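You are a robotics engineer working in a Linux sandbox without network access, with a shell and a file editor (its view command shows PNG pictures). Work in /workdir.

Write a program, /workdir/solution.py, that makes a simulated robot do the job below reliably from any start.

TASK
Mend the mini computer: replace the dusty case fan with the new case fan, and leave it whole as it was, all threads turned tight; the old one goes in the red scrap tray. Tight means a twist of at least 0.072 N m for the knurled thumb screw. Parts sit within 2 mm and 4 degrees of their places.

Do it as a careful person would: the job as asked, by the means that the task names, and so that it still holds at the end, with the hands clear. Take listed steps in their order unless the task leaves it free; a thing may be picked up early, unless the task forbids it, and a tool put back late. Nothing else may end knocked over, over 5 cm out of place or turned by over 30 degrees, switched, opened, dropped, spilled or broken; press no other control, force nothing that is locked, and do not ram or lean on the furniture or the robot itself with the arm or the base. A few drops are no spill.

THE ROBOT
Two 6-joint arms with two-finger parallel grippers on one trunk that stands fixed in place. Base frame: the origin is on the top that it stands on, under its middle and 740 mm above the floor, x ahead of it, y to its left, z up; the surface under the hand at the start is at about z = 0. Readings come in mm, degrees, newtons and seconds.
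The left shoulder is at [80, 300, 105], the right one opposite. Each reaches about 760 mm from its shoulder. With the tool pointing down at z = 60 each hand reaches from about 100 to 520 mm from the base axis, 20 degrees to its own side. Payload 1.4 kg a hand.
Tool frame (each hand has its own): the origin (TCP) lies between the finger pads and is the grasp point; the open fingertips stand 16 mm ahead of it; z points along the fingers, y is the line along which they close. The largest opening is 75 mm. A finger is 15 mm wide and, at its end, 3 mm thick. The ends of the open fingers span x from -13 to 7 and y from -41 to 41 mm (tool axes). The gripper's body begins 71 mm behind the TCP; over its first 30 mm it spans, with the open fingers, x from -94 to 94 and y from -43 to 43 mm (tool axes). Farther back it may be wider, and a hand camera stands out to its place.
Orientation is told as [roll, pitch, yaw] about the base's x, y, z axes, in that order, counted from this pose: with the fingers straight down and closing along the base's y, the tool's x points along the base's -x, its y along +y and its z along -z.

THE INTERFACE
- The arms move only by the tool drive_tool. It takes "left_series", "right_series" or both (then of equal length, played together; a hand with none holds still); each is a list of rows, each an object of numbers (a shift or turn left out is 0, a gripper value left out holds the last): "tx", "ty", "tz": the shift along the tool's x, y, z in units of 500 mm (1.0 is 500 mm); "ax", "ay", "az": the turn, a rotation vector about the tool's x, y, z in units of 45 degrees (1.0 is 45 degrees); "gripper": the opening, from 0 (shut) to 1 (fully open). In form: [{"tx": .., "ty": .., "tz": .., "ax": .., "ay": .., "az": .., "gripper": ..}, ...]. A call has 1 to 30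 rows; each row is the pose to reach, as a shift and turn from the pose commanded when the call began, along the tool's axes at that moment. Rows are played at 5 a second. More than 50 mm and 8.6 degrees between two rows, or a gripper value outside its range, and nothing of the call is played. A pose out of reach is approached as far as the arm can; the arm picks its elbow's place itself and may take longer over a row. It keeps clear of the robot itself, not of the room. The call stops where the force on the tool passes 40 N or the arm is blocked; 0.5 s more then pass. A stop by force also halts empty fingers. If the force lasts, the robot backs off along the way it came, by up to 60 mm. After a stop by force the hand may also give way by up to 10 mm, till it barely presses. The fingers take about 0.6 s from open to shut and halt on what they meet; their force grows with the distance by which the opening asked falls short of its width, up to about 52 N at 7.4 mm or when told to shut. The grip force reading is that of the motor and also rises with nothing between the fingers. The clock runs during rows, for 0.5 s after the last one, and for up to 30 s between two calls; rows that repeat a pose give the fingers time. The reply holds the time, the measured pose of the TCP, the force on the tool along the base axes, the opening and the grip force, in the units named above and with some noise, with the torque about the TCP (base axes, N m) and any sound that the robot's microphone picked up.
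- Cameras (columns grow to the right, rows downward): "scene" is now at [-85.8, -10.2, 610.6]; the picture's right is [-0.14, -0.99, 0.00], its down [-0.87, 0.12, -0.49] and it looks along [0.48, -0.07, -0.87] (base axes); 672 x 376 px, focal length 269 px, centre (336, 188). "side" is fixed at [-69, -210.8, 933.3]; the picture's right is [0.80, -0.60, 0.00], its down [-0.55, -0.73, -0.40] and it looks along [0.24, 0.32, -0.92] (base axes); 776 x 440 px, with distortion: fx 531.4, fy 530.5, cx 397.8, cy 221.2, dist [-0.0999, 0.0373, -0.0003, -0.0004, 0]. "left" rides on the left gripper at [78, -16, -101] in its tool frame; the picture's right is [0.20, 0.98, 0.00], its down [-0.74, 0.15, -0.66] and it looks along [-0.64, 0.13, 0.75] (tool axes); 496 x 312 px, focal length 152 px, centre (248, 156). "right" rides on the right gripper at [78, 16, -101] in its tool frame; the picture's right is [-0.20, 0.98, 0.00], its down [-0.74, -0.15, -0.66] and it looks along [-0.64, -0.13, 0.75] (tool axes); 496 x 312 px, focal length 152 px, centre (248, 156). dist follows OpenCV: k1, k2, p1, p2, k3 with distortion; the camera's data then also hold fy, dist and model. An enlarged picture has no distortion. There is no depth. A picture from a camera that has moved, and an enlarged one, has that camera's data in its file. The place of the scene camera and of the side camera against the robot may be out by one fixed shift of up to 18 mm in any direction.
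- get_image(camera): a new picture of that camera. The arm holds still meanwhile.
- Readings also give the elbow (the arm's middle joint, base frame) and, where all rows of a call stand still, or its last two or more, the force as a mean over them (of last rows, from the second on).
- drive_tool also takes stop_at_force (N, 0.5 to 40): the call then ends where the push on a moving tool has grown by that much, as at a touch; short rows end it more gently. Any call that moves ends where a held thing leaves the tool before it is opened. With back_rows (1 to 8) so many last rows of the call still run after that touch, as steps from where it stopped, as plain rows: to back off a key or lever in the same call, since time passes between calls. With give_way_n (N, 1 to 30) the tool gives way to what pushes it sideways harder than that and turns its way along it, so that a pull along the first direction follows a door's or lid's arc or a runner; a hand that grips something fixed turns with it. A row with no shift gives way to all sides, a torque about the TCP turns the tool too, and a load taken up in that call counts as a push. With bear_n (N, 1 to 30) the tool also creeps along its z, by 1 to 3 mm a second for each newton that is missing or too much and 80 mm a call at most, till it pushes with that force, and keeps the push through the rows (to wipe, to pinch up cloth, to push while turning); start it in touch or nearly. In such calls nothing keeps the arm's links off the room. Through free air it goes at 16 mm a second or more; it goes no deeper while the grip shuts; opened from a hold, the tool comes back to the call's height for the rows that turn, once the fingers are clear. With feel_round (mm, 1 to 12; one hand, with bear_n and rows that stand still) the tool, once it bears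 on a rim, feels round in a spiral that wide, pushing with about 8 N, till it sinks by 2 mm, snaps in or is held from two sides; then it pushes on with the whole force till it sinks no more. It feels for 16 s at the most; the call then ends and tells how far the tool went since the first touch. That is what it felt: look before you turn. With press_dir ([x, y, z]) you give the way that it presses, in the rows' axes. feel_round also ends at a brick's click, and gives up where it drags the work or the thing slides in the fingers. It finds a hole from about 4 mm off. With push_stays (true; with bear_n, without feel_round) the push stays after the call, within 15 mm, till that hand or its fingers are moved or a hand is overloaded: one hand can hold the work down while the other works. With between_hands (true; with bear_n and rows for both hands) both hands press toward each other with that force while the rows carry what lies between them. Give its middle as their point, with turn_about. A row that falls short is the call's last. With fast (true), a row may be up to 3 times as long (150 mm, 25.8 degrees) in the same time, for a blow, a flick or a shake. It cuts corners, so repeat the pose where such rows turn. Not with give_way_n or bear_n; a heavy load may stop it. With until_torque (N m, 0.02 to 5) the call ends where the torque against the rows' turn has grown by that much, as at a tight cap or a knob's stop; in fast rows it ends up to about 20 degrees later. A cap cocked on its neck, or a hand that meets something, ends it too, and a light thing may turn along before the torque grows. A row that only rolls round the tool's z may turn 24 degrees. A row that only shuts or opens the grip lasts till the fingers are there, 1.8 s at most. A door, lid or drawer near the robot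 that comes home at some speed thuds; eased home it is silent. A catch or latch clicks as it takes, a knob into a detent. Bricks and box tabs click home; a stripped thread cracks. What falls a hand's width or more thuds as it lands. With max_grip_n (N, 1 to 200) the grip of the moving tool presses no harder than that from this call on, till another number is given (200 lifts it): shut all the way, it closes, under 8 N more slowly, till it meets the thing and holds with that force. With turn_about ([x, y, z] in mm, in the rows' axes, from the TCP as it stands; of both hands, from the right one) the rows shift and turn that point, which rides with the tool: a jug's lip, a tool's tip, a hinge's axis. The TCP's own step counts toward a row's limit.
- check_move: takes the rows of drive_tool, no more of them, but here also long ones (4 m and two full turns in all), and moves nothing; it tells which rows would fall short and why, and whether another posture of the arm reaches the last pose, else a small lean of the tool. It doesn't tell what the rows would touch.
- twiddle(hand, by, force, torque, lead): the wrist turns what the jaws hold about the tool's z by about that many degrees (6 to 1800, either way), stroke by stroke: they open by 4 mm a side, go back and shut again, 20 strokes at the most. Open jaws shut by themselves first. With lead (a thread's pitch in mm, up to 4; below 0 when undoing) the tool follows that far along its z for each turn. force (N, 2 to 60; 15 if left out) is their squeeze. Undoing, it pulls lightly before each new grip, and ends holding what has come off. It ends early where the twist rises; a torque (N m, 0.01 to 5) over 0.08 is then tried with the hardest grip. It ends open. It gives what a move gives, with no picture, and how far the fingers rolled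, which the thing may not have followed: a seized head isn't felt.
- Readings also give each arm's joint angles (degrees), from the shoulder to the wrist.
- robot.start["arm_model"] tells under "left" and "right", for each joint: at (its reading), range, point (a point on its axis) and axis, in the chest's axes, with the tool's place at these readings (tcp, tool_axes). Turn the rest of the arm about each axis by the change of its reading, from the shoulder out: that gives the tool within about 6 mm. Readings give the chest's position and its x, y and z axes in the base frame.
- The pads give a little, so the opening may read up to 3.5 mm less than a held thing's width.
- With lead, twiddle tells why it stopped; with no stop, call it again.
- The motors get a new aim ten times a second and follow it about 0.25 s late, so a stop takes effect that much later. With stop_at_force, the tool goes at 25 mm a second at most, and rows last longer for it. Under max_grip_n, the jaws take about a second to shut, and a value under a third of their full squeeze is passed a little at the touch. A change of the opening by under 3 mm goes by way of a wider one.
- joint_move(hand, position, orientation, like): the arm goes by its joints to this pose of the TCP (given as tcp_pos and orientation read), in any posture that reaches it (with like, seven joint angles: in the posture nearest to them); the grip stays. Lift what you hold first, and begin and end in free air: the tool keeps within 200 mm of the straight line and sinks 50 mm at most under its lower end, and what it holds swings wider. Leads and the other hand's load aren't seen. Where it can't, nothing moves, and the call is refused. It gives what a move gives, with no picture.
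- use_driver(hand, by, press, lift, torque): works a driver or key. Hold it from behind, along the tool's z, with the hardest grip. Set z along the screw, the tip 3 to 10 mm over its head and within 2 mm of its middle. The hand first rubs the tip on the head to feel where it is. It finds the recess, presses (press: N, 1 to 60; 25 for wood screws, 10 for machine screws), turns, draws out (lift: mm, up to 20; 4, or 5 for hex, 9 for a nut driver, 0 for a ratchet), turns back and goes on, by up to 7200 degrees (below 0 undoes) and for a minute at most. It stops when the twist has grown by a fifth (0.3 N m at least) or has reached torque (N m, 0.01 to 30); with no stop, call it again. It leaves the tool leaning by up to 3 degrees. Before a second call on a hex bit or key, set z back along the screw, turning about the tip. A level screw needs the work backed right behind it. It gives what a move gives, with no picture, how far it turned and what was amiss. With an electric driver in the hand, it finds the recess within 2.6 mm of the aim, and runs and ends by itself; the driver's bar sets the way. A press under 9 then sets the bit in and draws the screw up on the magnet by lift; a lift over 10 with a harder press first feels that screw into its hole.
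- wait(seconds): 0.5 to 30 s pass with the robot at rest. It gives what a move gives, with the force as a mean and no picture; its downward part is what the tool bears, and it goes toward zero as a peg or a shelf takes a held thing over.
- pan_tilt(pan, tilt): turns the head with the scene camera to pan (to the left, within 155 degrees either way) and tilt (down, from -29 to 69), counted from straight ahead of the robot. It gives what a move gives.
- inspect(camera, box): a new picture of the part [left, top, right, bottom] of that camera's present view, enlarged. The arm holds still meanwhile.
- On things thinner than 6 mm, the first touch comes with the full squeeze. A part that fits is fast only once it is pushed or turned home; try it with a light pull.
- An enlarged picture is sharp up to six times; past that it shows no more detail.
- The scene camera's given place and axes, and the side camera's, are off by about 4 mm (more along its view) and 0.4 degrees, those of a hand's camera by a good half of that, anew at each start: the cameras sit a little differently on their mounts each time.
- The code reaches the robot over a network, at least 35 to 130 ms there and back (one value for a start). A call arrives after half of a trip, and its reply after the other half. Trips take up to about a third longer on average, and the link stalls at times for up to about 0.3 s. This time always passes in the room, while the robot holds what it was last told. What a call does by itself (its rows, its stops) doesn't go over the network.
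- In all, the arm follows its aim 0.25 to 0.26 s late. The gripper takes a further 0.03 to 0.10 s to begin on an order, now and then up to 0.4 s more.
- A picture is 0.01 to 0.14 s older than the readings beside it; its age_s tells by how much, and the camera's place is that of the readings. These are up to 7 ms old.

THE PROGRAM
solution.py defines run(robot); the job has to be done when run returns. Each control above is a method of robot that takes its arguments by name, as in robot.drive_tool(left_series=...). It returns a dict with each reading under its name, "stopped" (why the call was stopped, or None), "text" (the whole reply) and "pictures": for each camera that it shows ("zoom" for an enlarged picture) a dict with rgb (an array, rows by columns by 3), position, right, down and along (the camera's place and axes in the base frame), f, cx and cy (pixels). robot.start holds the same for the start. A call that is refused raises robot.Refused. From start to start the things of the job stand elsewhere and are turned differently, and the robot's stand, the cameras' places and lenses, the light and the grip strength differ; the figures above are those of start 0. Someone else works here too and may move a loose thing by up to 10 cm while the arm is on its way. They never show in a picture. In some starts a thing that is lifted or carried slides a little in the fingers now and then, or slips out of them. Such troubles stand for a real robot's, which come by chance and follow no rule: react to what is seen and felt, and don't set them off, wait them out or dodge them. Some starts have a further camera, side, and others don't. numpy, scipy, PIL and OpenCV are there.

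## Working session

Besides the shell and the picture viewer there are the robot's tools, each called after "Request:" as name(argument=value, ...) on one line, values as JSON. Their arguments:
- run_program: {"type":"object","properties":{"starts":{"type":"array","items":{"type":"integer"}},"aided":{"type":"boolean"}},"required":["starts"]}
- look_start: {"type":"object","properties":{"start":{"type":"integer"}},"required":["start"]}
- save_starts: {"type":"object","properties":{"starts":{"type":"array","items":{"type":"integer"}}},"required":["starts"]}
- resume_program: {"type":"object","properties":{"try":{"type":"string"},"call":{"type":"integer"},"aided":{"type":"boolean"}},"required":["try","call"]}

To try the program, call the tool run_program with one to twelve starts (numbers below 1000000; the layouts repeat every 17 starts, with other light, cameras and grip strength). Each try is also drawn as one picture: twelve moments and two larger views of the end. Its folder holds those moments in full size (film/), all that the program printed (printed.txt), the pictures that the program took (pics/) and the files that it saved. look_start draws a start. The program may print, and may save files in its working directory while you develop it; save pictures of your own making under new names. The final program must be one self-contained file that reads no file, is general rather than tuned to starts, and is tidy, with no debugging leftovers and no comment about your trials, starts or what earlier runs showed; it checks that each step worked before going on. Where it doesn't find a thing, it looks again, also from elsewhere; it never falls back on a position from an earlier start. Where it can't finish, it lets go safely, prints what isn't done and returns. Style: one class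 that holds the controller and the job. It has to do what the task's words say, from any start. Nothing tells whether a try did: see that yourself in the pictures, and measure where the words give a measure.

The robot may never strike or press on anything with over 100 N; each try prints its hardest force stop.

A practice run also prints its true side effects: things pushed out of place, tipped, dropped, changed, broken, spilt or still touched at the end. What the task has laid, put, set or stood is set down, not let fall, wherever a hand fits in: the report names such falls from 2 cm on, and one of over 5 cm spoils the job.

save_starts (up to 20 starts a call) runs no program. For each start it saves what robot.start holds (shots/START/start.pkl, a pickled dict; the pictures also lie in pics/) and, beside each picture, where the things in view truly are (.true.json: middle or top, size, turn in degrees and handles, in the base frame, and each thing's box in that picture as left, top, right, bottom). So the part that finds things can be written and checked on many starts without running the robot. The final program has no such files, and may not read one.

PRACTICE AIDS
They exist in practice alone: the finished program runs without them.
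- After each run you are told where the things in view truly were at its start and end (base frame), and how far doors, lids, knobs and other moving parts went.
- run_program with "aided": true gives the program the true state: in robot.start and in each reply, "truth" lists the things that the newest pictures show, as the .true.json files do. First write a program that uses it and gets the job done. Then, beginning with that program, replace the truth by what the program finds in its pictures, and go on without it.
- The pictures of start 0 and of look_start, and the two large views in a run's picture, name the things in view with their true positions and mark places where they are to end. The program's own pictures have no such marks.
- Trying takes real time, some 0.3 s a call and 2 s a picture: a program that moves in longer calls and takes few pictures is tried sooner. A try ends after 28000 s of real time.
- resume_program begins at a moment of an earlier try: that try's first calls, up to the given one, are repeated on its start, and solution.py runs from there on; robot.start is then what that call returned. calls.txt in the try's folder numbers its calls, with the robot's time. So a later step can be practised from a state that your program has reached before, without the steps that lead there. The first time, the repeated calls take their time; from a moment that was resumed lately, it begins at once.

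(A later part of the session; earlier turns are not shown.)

View /workdir/pics/m.png

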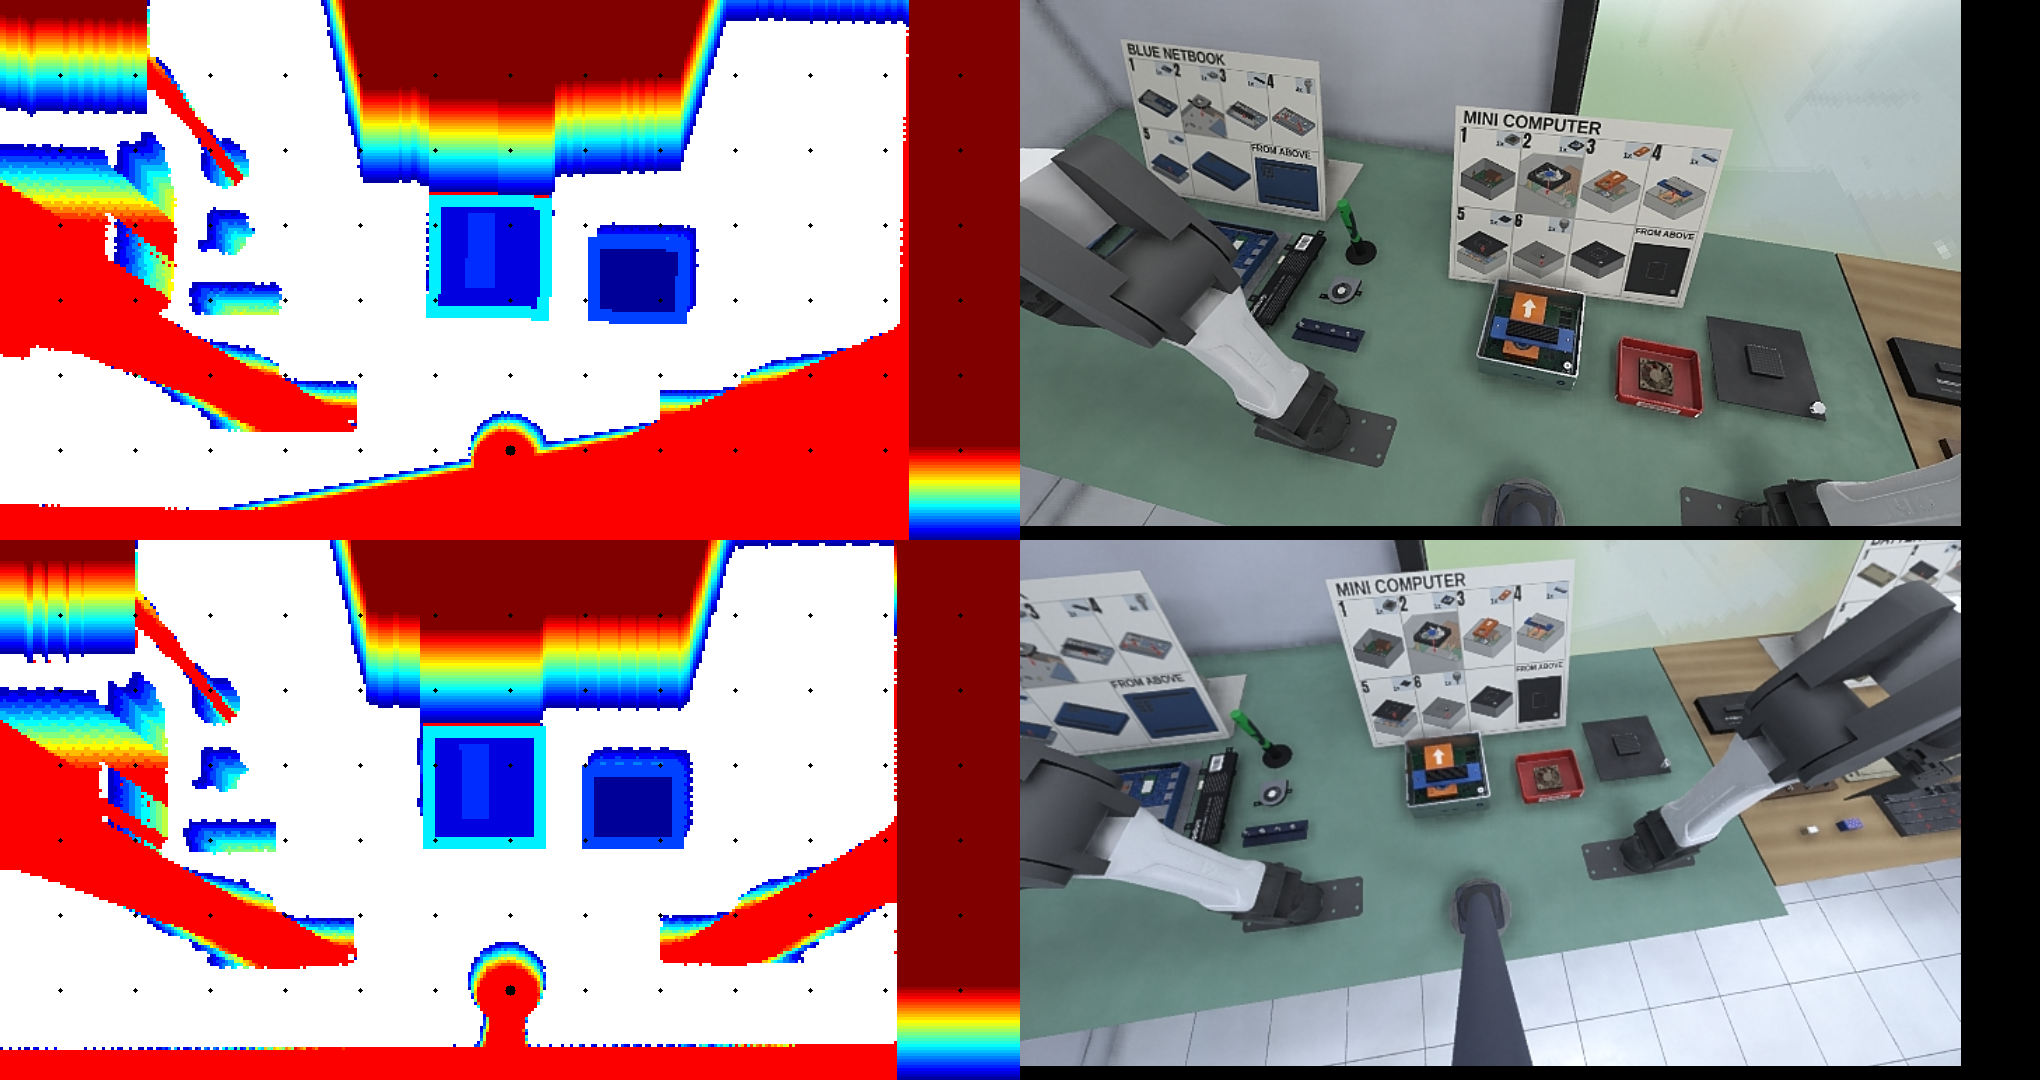

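```bash
cd /workdir && wc -l src/*.py && cat src/a_geom.py src/b_models.py
```

```text
  123 src/a_geom.py
  126 src/b_models.py
  143 src/c_vis.py
  112 src/d_arm.py
  663 src/e_job.py
 1167 total
"""Replace the case fan of the mini computer.

The thumb screw is undone and rides in its hole while the lid is set aside. The drive bridge and the
air duct follow, the dusty fan goes to the scrap tray, and everything is built up again over the new fan.
The arm's readings are only a first guess: every grasp and every fit is steered by matching edge models
of the things to the hand camera's pictures. Lengths are in mm, angles in degrees, poses are 4 x 4 matrices.
"""
from types import SimpleNamespace

import cv2
import numpy as np
from numpy.linalg import inv, norm


# ---------------------------------------------------------------- poses

def rotation(vector):
    return cv2.Rodrigues(np.radians(np.asarray(vector, float)))[0]


def frame(position=(0, 0, 0), yaw=0.0, axes=None):
    pose = np.eye(4)
    pose[:3, :3] = rotation((0, 0, yaw)) if axes is None else axes
    pose[:3, 3] = position
    return pose


def squared(axes):
    """The rotation matrix nearest to rounded axes."""
    u, _, vt = np.linalg.svd(np.asarray(axes, float))
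    return u @ vt


def apply(pose, points):
    return np.asarray(points, float) @ pose[:3, :3].T + pose[:3, 3]


def moved(pose, step, pivot=None):
    """The pose shifted by step[:3] and turned by the rotation vector step[3:] about the pivot (base axes)."""
    pivot = pose[:3, 3] if pivot is None else pivot
    turn = rotation(step[3:])
    return frame(pivot + step[:3] - turn @ pivot, axes=turn) @ pose


def gap(pose, goal):
    """The step that moved() needs to bring the pose to the goal."""
    turn = cv2.Rodrigues(goal[:3, :3] @ pose[:3, :3].T)[0].ravel()
    return np.r_[goal[:3, 3] - pose[:3, 3], np.degrees(turn)]


def raised(pose, height):
    return frame((0, 0, height)) @ pose


def at_height(pose, z):
    return raised(pose, z - pose[2, 3])


def yaw_of(pose):
    """Heading of a thing, or of a hand, from its y axis."""
    return np.degrees(np.arctan2(-pose[0, 1], pose[1, 1]))


def tilt_of(pose):
    return np.degrees(np.arccos(min(1.0, abs(pose[2, 2]))))


def levelled(pose, z):
    return frame((pose[0, 3], pose[1, 3], z), yaw_of(pose))


def wrapped(angle, period=360.0):
    return (angle + period / 2) % period - period / 2


DOWN = frame(axes=np.diag([-1.0, 1.0, -1.0]))


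def hand_pose(position, yaw):
    return frame(position, yaw) @ DOWN


# ---------------------------------------------------------------- edge models
# An edge point is a row of 12 numbers: its place, the direction along the edge (seen from above, the
# face lies to the left), the colour weights that are higher on the face than beside it, and a direction
# from which the camera has to look for the edge to show (zeros: from anywhere).

def edge(start, end, tint, facing=(0, 0, 0), step=2.0):
    start, end = np.array(start, float), np.array(end, float)
    length = norm(end - start)
    count = max(2, int(length / step))
    places = start + np.outer((np.arange(count) + 0.5) / count, end - start)
    return np.c_[places, np.tile(np.r_[(end - start) / length, np.divide(tint, norm(tint)), facing], (count, 1))]


def outline(x0, x1, y0, y1, z, tint, side=0, trim=1.5, step=2.0):
    """A level rectangle; side 1 keeps the edges on the camera's side only, side -1 the others."""
    corners = np.array([(x0, y0, z), (x1, y0, z), (x1, y1, z), (x0, y1, z)], float)
    edges = []
    for start, end in zip(corners, np.roll(corners, -1, axis=0)):
        along = (end - start) / norm(end - start)
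        outward = np.array([along[1], -along[0], 0])
        edges.append(edge(start + trim * along, end - trim * along, tint, side * outward, step))
    return np.vstack(edges)


def slab(x0, x1, y0, y1, z0, z1, tint, step=2.0):
    """The silhouette of a flat box."""
    return np.vstack([outline(x0, x1, y0, y1, z1, tint, -1, step=step),
                      outline(x0, x1, y0, y1, z0, tint, 1, step=step)])


def circle(x, y, z, radius, tint, count):
    angles = (np.arange(count) + 0.5) * 2 * np.pi / count
    cos, sin = np.cos(angles), np.sin(angles)
    return np.c_[x + radius * cos, y + radius * sin, np.full(count, z), -sin, cos,
                 np.tile(np.r_[0, np.divide(tint, norm(tint)), 0, 0, 0], (count, 1))]


def corners_of(x0, x1, y0, y1, z0, z1):
    return np.array([(x, y, z) for x in (x0, x1) for y in (y0, y1) for z in (z0, z1)], float)


# ---------------------------------------------------------------- the things
# Each thing has its origin in the middle of its underside. The case's x points away from its ports.

BRIGHT, DARK = (1, 1, 1), (-1, -1, -1)
SCREW_AT = (-59.0, -59.0)      # the thumb screw's axis in the case and in the lid
THREAD, PITCH = 4.1, 0.7       # how far it rises till it is free, and how far in one turn
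TIGHT = 0.1                    # N m: the 0.072 that is asked, and a margin for the reading's noise


def thing(name, size, symmetry, looks, details=(), seat=None, entry=0, width=0, grip_z=0, grip_yaws=()):
    """`looks` are its edges against different grounds, `details` sharpen a fit that is nearly right.

    `seat` is its place in the case, and pins or a lip guide it over the last `entry` mm down to there.
    """
    leans = [moved(np.eye(4), np.array([0, 0, 0, 0, lean, 0]), np.array([0, 0, 13])) for lean in (0, -20, 20)]
    grips = [hand_pose((0, 0, grip_z), yaw) @ lean for lean in leans for yaw in grip_yaws]
    return SimpleNamespace(name=name, size=np.array(size, float), symmetry=symmetry, details=list(details),
                           looks=[np.vstack(look) for look in looks], seat=seat and frame(seat), entry=entry,
                           width=width, grips=grips, pose=None)


def make_case():
    edges = [circle(*SCREW_AT, 58, 5.1, BRIGHT, 24)]
    for radius, tint in ((6.2, (1, 0, 1)), (3.85, (-1, 0, -1))):
        corners = circle(0, 0, 58, radius, tint, 12)
        corners[:, :2] += 68.8 * np.sign(corners[:, :2])
        edges += [corners, outline(*(68.8 + radius) * np.array([-1, 1, -1, 1]), 58, tint, trim=radius, step=3)]
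    return thing("computer", (150, 150, 58), 360, [edges], [circle(*SCREW_AT, 58, 1.66, DARK, 12)], seat=(0, 0, 0))


def make_lid():
    far = outline(-75, 75, -75, 75, 8, (-0.3, -1, -0.3), -1, step=3)
    looks = [[far, outline(-75, 75, -75, 75, z, tint, 1, step=3)] for z, tint in ((6, (-0.3, -1, -0.3)), (8, (1, -1, 1)))]
    vents = [circle(5.27 * (i - 3.5), 5.27 * (j - 3.5), 20.4, 1.6, DARK, 4) for i in range(8) for j in range(8)]
    return thing("lid", (150, 150, 8), 360, looks, vents,
                 seat=(0, 0, 52), entry=8, width=48, grip_z=28, grip_yaws=(0, 90, 180, 270))


def make_screw():
    return thing("thumb screw", (16.5, 16.5, 25), 0, [[circle(0, 0, 23.8, 8.2, BRIGHT, 48)]], seat=(*SCREW_AT, 50),
                 entry=8, width=16, grip_z=32, grip_yaws=range(0, 360, 30))


def make_bridge():
    edges = [outline(-11.5, 11.5, -40.7, 40.7, 3.6, (1, 1, -2), 1, step=3),
             outline(-11.7, 11.7, -40, 40, 13, (1, 1, -2), -1, step=3),
             slab(-19.1, 19.1, -64.1, 64.1, 0.4, 3.4, (-1, -1, 2), step=3)]
    holes = [circle(0, y, 3.4, 2.3, (0.3, 0, -1), 10) for y in (-56, 56)]
    return thing("drive bridge", (38, 128, 13.5), 180, [edges], holes,
                 seat=(-12, 0, 42.5), entry=8, width=24, grip_z=22.5, grip_yaws=(90, 270))


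def make_duct():
    arrow = [(11.6, -4.8), (31.5, -4.8), (31.5, -12.6), (48.1, 0), (31.5, 12.6), (31.5, 4.8), (11.6, 4.8)]
    edges = [outline(-57.2, 57.2, -27, 27, 10, (1, 0, 0), step=3), circle(-30.2, 0, 10, 17.7, (-1, 0, 0), 40)]
    edges += [edge((*a, 10), (*b, 10), (0, 0.5, 1), step=3) for a, b in zip(arrow, arrow[1:] + arrow[:1])]
    holes = [circle(-30.2 + d, -d, 10, 2.0, (-1, 0, 0), 10) for d in (-20, 20)]
    return thing("air duct", (115, 54, 10), 360, [edges], holes,
                 seat=(8.2, 12, 30), entry=8, width=54, grip_z=19.5, grip_yaws=(0, 180))


def make_fan(name, looks):
    holes = [circle(x, y, 10, 1.8, DARK, 8) for x in (-20, 20) for y in (-20, 20)]
    return thing(name, (50, 50, 10), 90, looks, holes,
                 seat=(-22, 12, 20), entry=18, width=50, grip_z=19.5, grip_yaws=(0, 90, 180, 270))


def make_old_fan():
    wheel = [circle(0, 0, 10, 23, DARK, 40), circle(0, 0, 9.2, 10.45, BRIGHT, 24)]
    return make_fan("dusty fan", [wheel + [outline(-25, 25, -25, 25, 10, (0, 1, 0.3))],
                                  wheel + [slab(-25, 25, -25, 25, 0, 10, (-1, -0.3, -0.7))]])


def make_new_fan():
    hub = [circle(0, 0, 9.9, 8, (-1, -0.3, 0.3), 32), circle(0, 0, 9.2, 10.45, BRIGHT, 24)]
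    return make_fan("new fan", [hub + [slab(-25, 25, -25, 25, 0, 10, DARK)],
                                hub + [outline(-25, 25, -25, 25, 10, (1, -0.5, 1))]])


def make_tray():
    edges = [outline(-49, 49, -59, 59, z, (1, -0.6, 0), side, trim=9, step=3) for z, side in ((29.4, -1), (1, 1))]
    return thing("scrap tray", (100, 120, 30), 180, [edges])


def finger_edges(opening):
    """The outline of the open fingers as the hand's camera sees it, in the tool frame."""
    inner = [(-29.3, 0, -15.8), (-17.9, 0, 0.64), (-5.46, 0, 14.2), (5.5, 0, 14.2)]
    tip = [(5.56, 1.2, 14.2), (5.56, 2.2, 14.2)]
    outer = [(5.23, 3.3, 11.7), (5.16, 7.71, -12.32), (5.34, 16.43, -33.8)]
    edges = []
    for side in (1, -1):
        for line, step in ((inner, 1.5), (tip, 0.25), (outer, 1.5)):
            line = ((np.array(line) + (0, opening / 2, 0)) * (1, side, 1))[::-side]
            edges += [edge(a, b, DARK, step=step) for a, b in zip(line, line[1:])]
    return np.vstack(edges)


def finger_hulls(opening):
    """Convex bodies that cover the fingers and the gripper, in the tool frame."""
    sections = [(15, -6, 3.5), (-12, -27, 8), (-70, -67, 33)]
    hulls = [corners_of(-94, 30, -70, 70, -100, -71)]
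    for side in (1, -1):
        rings = [[(x, side * (opening / 2 + y), z) for x in (back, 6) for y in (0, thick)] for z, back, thick in sections]
        hulls += [np.array(a + b) for a, b in zip(rings, rings[1:])]
    return hulls


def hull_of(item, pose, margin=0.0):
    x, y = item.size[:2] / 2 + margin
    return apply(pose, corners_of(-x, x, -y, y, 0, item.size[2]))


def footprint(item, margin=6):
    x, y = item.size[:2] / 2 + margin
    return np.array([(a, b, 0) for a in np.linspace(-x, x, 13) for b in np.linspace(-y, y, 13)])


def alike(item, pose):
    """The poses that cannot be told from this one."""
    return [pose @ frame(yaw=yaw) for yaw in range(0, 360, item.symmetry or 30)]


def nearest(poses, other):
    return min(poses, key=lambda pose: norm(gap(pose, other)))
```

```bash
cd /workdir && cat src/c_vis.py src/d_arm.py
```

```text
# ---------------------------------------------------------------- pictures

def make_view(picture, pose=None):
    """A picture with its camera; `hidden` marks the pixels where something stands in the way."""
    if pose is None:
        pose = frame(picture["position"], axes=squared(np.c_[picture["right"], picture["down"], picture["along"]]))
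    rgb = np.asarray(picture["rgb"])
    smooth = cv2.GaussianBlur(16 * np.sqrt(rgb.astype(np.float32) + 8), (0, 0), 0.9)
    return SimpleNamespace(rgb=rgb, smooth=smooth, pose=pose, f=picture["f"],
                           centre=np.array([picture["cx"], picture["cy"]]) - 0.5,
                           hidden=np.zeros(rgb.shape[:2], np.uint8))


def project(view, points):
    local = (np.asarray(points, float) - view.pose[:3, 3]) @ view.pose[:3, :3]
    return view.centre + view.f * local[..., :2] / np.maximum(local[..., 2:], 1.0)


def behind(view, hulls, margin=2):
    """The same view with these convex bodies (lists of corners) marked as standing in the way."""
    hidden = view.hidden.copy()
    for hull in hulls:
        polygon = cv2.convexHull(np.clip(project(view, hull), -9000, 9000).round().astype(np.int32))
        cv2.fillConvexPoly(hidden, polygon, 1)
        cv2.polylines(hidden, [polygon], True, 1, 2 * margin)
    return SimpleNamespace(**{**vars(view), "hidden": hidden})


def in_sight(view, pixels):
    rows, columns = view.hidden.shape
    u, v = np.rint(pixels[..., 0]).astype(int), np.rint(pixels[..., 1]).astype(int)
    inside = (u > 2) & (u < columns - 3) & (v > 2) & (v < rows - 3)
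    return inside & (view.hidden[np.clip(v, 0, rows - 1), np.clip(u, 0, columns - 1)] == 0)


def facing(view, pose, edges):
    eye = apply(inv(pose), view.pose[:3, 3])
    return edges[((eye - edges[:, :3]) * edges[:, 9:]).sum(axis=1) >= 0]


def in_picture(view, pose, edges):
    """Pixels of the edge points, and the unit steps across the edges toward their faces."""
    pixels = project(view, apply(pose, edges[:, :3]))
    along = project(view, apply(pose, edges[:, :3] + 0.1 * edges[:, 3:6])) - pixels
    along /= norm(along, axis=1, keepdims=True) + 1e-9
    return pixels, np.c_[along[:, 1], -along[:, 0]]


def match_edges(view, pose, edges, reach):
    """For each edge point in sight, the best step of the right colour within `reach` pixels across it."""
    edges = facing(view, pose, edges)
    pixels, across = in_picture(view, pose, edges)
    seen = in_sight(view, pixels)
    edges, pixels, across = edges[seen], pixels[seen], across[seen]
    if not len(edges):
        return edges[:, :3], pixels, across, np.zeros(0)
    offsets = np.arange(-reach - 4, reach + 5.0)
    profile = 0
    for aside in (-1.5, 0, 1.5):
        at = (pixels + aside * across[:, ::-1] * (1, -1))[:, None] + across[:, None] * offsets[:, None]
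        colours = cv2.remap(view.smooth, at.astype(np.float32), None, cv2.INTER_LINEAR,
                            borderMode=cv2.BORDER_REPLICATE)
        profile = profile + np.einsum("ijk,ik->ij", colours, edges[:, 6:9]) / 3
    slope = (profile[:, 2:] - profile[:, :-2]) / 2
    before, here, after = slope[:, 2:-4], slope[:, 3:-3], slope[:, 4:-2]
    sharp = here - np.maximum(np.maximum(slope[:, :-6], slope[:, 6:]), 0)    # the slope of a shadow does not count
    offsets = offsets[4:-4]
    merit = np.sqrt(np.clip(sharp, 0, 20)) * (here > before) * (here >= after) * np.exp(-0.7 * (offsets / reach) ** 2)
    best = np.arange(len(edges)), merit.argmax(axis=1)
    bend = np.minimum(before[best] - 2 * here[best] + after[best], -1e-6)
    found = offsets[best[1]] + np.clip(0.5 * (before[best] - after[best]) / bend, -0.5, 0.5)
    strength = np.clip((sharp[best] - 0.5) / 2, 0, 1) * (merit[best] > 0)
    return edges[:, :3], pixels + across * found[:, None], across, strength


def refine(view, guess, edges, spread, reaches, pose):
    """Fit a model's pose to the picture. `spread` tells how far the guess may be off, per axis."""
    stiffness = 1 / np.square(np.asarray(spread, float))
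    for reach in reaches:
        places, pixels, across, strength = match_edges(view, pose, edges, reach)
        for _ in range(3):
            points = apply(pose, places)
            local = (points - view.pose[:3, 3]) @ view.pose[:3, :3]
            depth = np.maximum(local[:, 2:], 1.0)
            pull = view.f / depth * np.c_[across, -(across * local[:, :2] / depth).sum(axis=1)] @ view.pose[:3, :3].T
            slopes = np.c_[pull, np.radians(np.cross(points - pose[:3, 3], pull))]
            misses = ((project(view, points) - pixels) * across).sum(axis=1)
            weights = strength / (1 + (misses / (0.45 * reach)) ** 2) ** 2
            normal = slopes.T @ (slopes * weights[:, None]) + np.diag(stiffness)
            pose = moved(pose, -np.linalg.solve(normal, slopes.T @ (weights * misses) + stiffness * gap(guess, pose)))
    hits = float((strength * np.exp(-0.5 * misses ** 2)).sum())
    least = (0.25 if spread[0] < 20 else 0.6) * len(facing(view, pose, edges))    # a wide search has to see more
    return SimpleNamespace(pose=pose, edges=edges, hits=hits, doubt=inv(normal), share=hits / max(len(misses), least))


def sweep(view, guess, edges, radius, turns, cell, count):
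    """The most promising poses among shifts and turns of the guess within its own plane."""
    edges = edges[::max(1, len(edges) // 110)]
    shifts = int(radius / cell) + 1
    margin = int(norm(edges[:, :2], axis=1).max() / cell) + 3
    x, y = cell * (np.indices((2 * (shifts + margin) + 1,) * 2) - shifts - margin)
    scale = view.f / norm(guess[:3, 3] - view.pose[:3, 3])
    blurred = cv2.GaussianBlur(view.smooth, (0, 0), max(0.3, 0.35 * cell * scale))
    blurred -= cv2.GaussianBlur(view.smooth, (0, 0), max(2.5, 2 * cell * scale))
    plans = {}
    for z, *tint in np.unique(edges[:, [2, 6, 7, 8]], axis=0):
        pixels = project(view, apply(guess, np.dstack([x, y, np.full(x.shape, z)])))
        plan = cv2.remap(blurred, pixels.astype(np.float32), None, cv2.INTER_LINEAR) @ np.float32(tint)
        plans[(z, *tint)] = np.where(in_sight(view, pixels), plan, np.float32("nan"))
    size = 2 * shifts + 1
    scores = np.zeros((len(turns), size, size), np.float32)
    for score, turn in zip(scores, turns):
        for row in facing(view, guess @ frame(yaw=turn), edges):
            inward = np.array([-row[4], row[3], 0]) * cell
            (a, b, _), (c, d, _) = np.rint(apply(frame(yaw=turn), row[:3] + [inward, -inward]) / cell).astype(int) + margin
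            plan = plans[tuple(row[[2, 6, 7, 8]])]
            score += np.nan_to_num(np.clip(plan[a:a + size, b:b + size] - plan[c:c + size, d:d + size], -4, 12))
    poses = []
    for _ in range(count):
        k, i, j = np.unravel_index(scores.argmax(), scores.shape)
        poses.append(guess @ frame((cell * (i - shifts), cell * (j - shifts), 0), turns[k]))
        scores[max(0, k - 2):k + 3, max(0, i - 2):i + 3, max(0, j - 2):j + 3] = -np.inf
    return poses


def find(view, item, guess, radius, turn, height, tilt):
    """The best fit of a thing about a guess that may be off by this much sideways, in yaw, in height and in tilt."""
    cell = float(np.clip(radius / 8, 1.5, 3.0))
    turn = min(turn, item.symmetry / 2)
    turns = np.linspace(-turn, turn, 2 * int(np.radians(turn) * item.size.max() / (4 * cell)) + 3)
    spread = (radius, radius, height, tilt, tilt, turn + 0.1)
    wide = int(np.clip((cell + height / 2) * view.f / norm(guess[:3, 3] - view.pose[:3, 3]) + 2, 4, 16))
    fits = []
    for edges in item.looks:
        starts = [guess] + [pose for z in (0, -1.5 * height, 1.5 * height)
                            for pose in sweep(view, raised(guess, z), edges, radius, turns, cell, 1 if radius < 10 else 4)]
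        roughs = sorted((refine(view, guess, edges, spread, (wide, (wide + 3) // 2, 3, 2), start) for start in starts),
                        key=lambda fit: -fit.hits)
        for rough in roughs[:3] + [refine(view, guess, edges, spread, (2,), guess)]:
            fits.append(refine(view, guess, np.vstack([edges] + item.details), spread, (3, 2, 2), rough.pose))
    return max(fits, key=lambda fit: fit.hits)


# ---------------------------------------------------------------- the arms

JOINTS = [0, 1, 3, 4, 5, 6]    # the readings list one joint that these arms lack
FRICTION = np.array([0.06, 0.2, 0.11, 0.3, 0.44, 0.47])    # how far each motor stays behind its aim
PLAY = np.array([0.14, 0.06, 0.02, 0.06, 0.08, 0.05])      # how far each link stays behind its motor
BEND = 3                       # the joint that bends the wrist down
WRIST = (-44, 0, -131)         # the last joint in the tool frame


def read_pose(readings, side):
    roll, pitch, yaw = readings[side + "_orientation"]
    axes = rotation((0, 0, yaw)) @ rotation((0, pitch, 0)) @ rotation((roll, 0, 0))
    return frame(readings[side + "_tcp_pos"], axes=axes) @ DOWN


def read_joints(readings, side):
    return np.array(readings[side + "_joint angles"], float)[JOINTS]


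def make_arm(start, side):
    model = start["arm_model"][side]
    zero, limits, points, axes = (np.array(model[key], float)[JOINTS] for key in ("at", "range", "point", "axis"))
    chest = frame(start["chest position"], axes=squared(np.transpose(start["chest axes"])))
    return SimpleNamespace(side=side, outward=1 if side == "left" else -1, zero=zero, limits=limits, points=points,
                           axes=axes / norm(axes, axis=1, keepdims=True), chest=chest, base=apply(chest, points[0]),
                           tool=frame(model["tcp"], axes=squared(np.transpose(model["tool_axes"]))),
                           aim=read_pose(start, side), links=read_joints(start, side), lead=np.zeros(6),
                           mount=inv(read_pose(start, side)) @ make_view(start["pictures"][side]).pose,
                           due=None, held=None, in_hand=None)


def chain(arm, joints):
    """The tool's pose at these joint angles, and how one degree of each joint shifts and turns it."""
    pose, points, axes = arm.chest, [], []
    for point, axis, angle in zip(arm.points, arm.axes, joints - arm.zero):
        points.append(apply(pose, point))
        axes.append(pose[:3, :3] @ axis)
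        turn = rotation(axis * angle)
        pose = pose @ frame(point - turn @ point, axes=turn)
    pose = pose @ arm.tool
    return pose, np.c_[np.radians(np.cross(axes, pose[:3, 3] - points)), axes].T


def solve(arm, goal, joints, most=np.inf):
    """The joint angles, near the given ones, for the goal. Past the `most` that the wrist bends, the hand leans."""
    weights = np.diag([1, 1, 1, 0.01, 0.01, 0.01])
    for _ in range(25):
        pose, slopes = chain(arm, joints)
        give = inv(slopes.T @ weights @ slopes + 1e-5 * np.eye(6))
        change = give @ slopes.T @ weights @ gap(pose, goal)
        change -= give[BEND] / give[BEND, BEND] * max(joints[BEND] + change[BEND] - most, 0)
        joints = joints + change / max(1.0, abs(change).max() / 25)
        if abs(change).max() < 0.05:
            break
    return joints


def bearing(arm, point):
    """Distance and direction of a point from the arm's base."""
    x, y = point[:2] - arm.base[:2]
    return np.hypot(x, y), np.degrees(np.arctan2(y, x))


def around(arm, reach, direction, z, roll=0.0):
    """A hand pose told from the arm's base."""
    return hand_pose(apply(frame((*arm.base[:2], z), direction), (reach, 0, 0)), direction + roll)


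def aloft(arm, direction, roll=0.0):
    """A hand pose above all that stands on the table; the angles count toward the arm's own side."""
    return around(arm, 235, direction * arm.outward, 185, roll * arm.outward)


def strain(arm, pose):
    """Near 0 where the arm works at ease, past 1 toward the ends of its range and close to the trunk."""
    reach, direction = bearing(arm, apply(pose, WRIST))
    roll = wrapped(yaw_of(pose) - direction)
    return sum(part ** 6 for part in ((reach - 320) / 120, roll / 100, direction / 115, 125 / norm(pose[:2, 3])))


def straight(start, goal, step, turn=6.0):
    way = gap(start, goal)
    count = int(max(norm(way[:3]) / step, norm(way[3:]) / turn)) + 1
    return [moved(start, way * (k + 1) / count) for k in range(count)]


def filled(poses, step, turn):
    """The way through these poses, from the first on, in steps no longer than these."""
    return [pose for start, goal in zip(poses, poses[1:]) for pose in straight(start, goal, step, turn)]


def across_table(arm, start, goal):
    """A straight way for the upright hand that keeps off the arm's own base and turns as the wrist can."""
    (near, first), (far, last) = bearing(arm, start[:3, 3]), bearing(arm, goal[:3, 3])
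    rolls = wrapped(yaw_of(start) - first), wrapped(yaw_of(goal) - last)
    count = int(max(norm(gap(start, goal)[:3]) / 18, abs(last - first) / 5, abs(rolls[1] - rolls[0]) / 6)) + 2
    directions = np.linspace(first, last, count)
    line = np.array([bearing(arm, point) for point in np.linspace(start[:3, 3], goal[:3, 3], count)])
    reaches = np.maximum(line[:, 0], np.minimum(np.linspace(near, far, count), 230))
    return [around(arm, reach, direction, start[2, 3], roll)
            for reach, direction, roll in zip(reaches, directions, np.linspace(*rolls, count))]


def rows_for(start, aims):
    rows, turn = [], np.zeros(3)
    for aim in aims:
        step = gap(np.eye(4), inv(start) @ aim)
        turn = step[3:] * (1 - 360 / norm(step[3:]) if norm(step[3:] - turn) > 180 else 1)
        rows.append(dict(zip(("tx", "ty", "tz", "ax", "ay", "az"), np.r_[step[:3] / 500, turn / 45].tolist())))
    return rows
```

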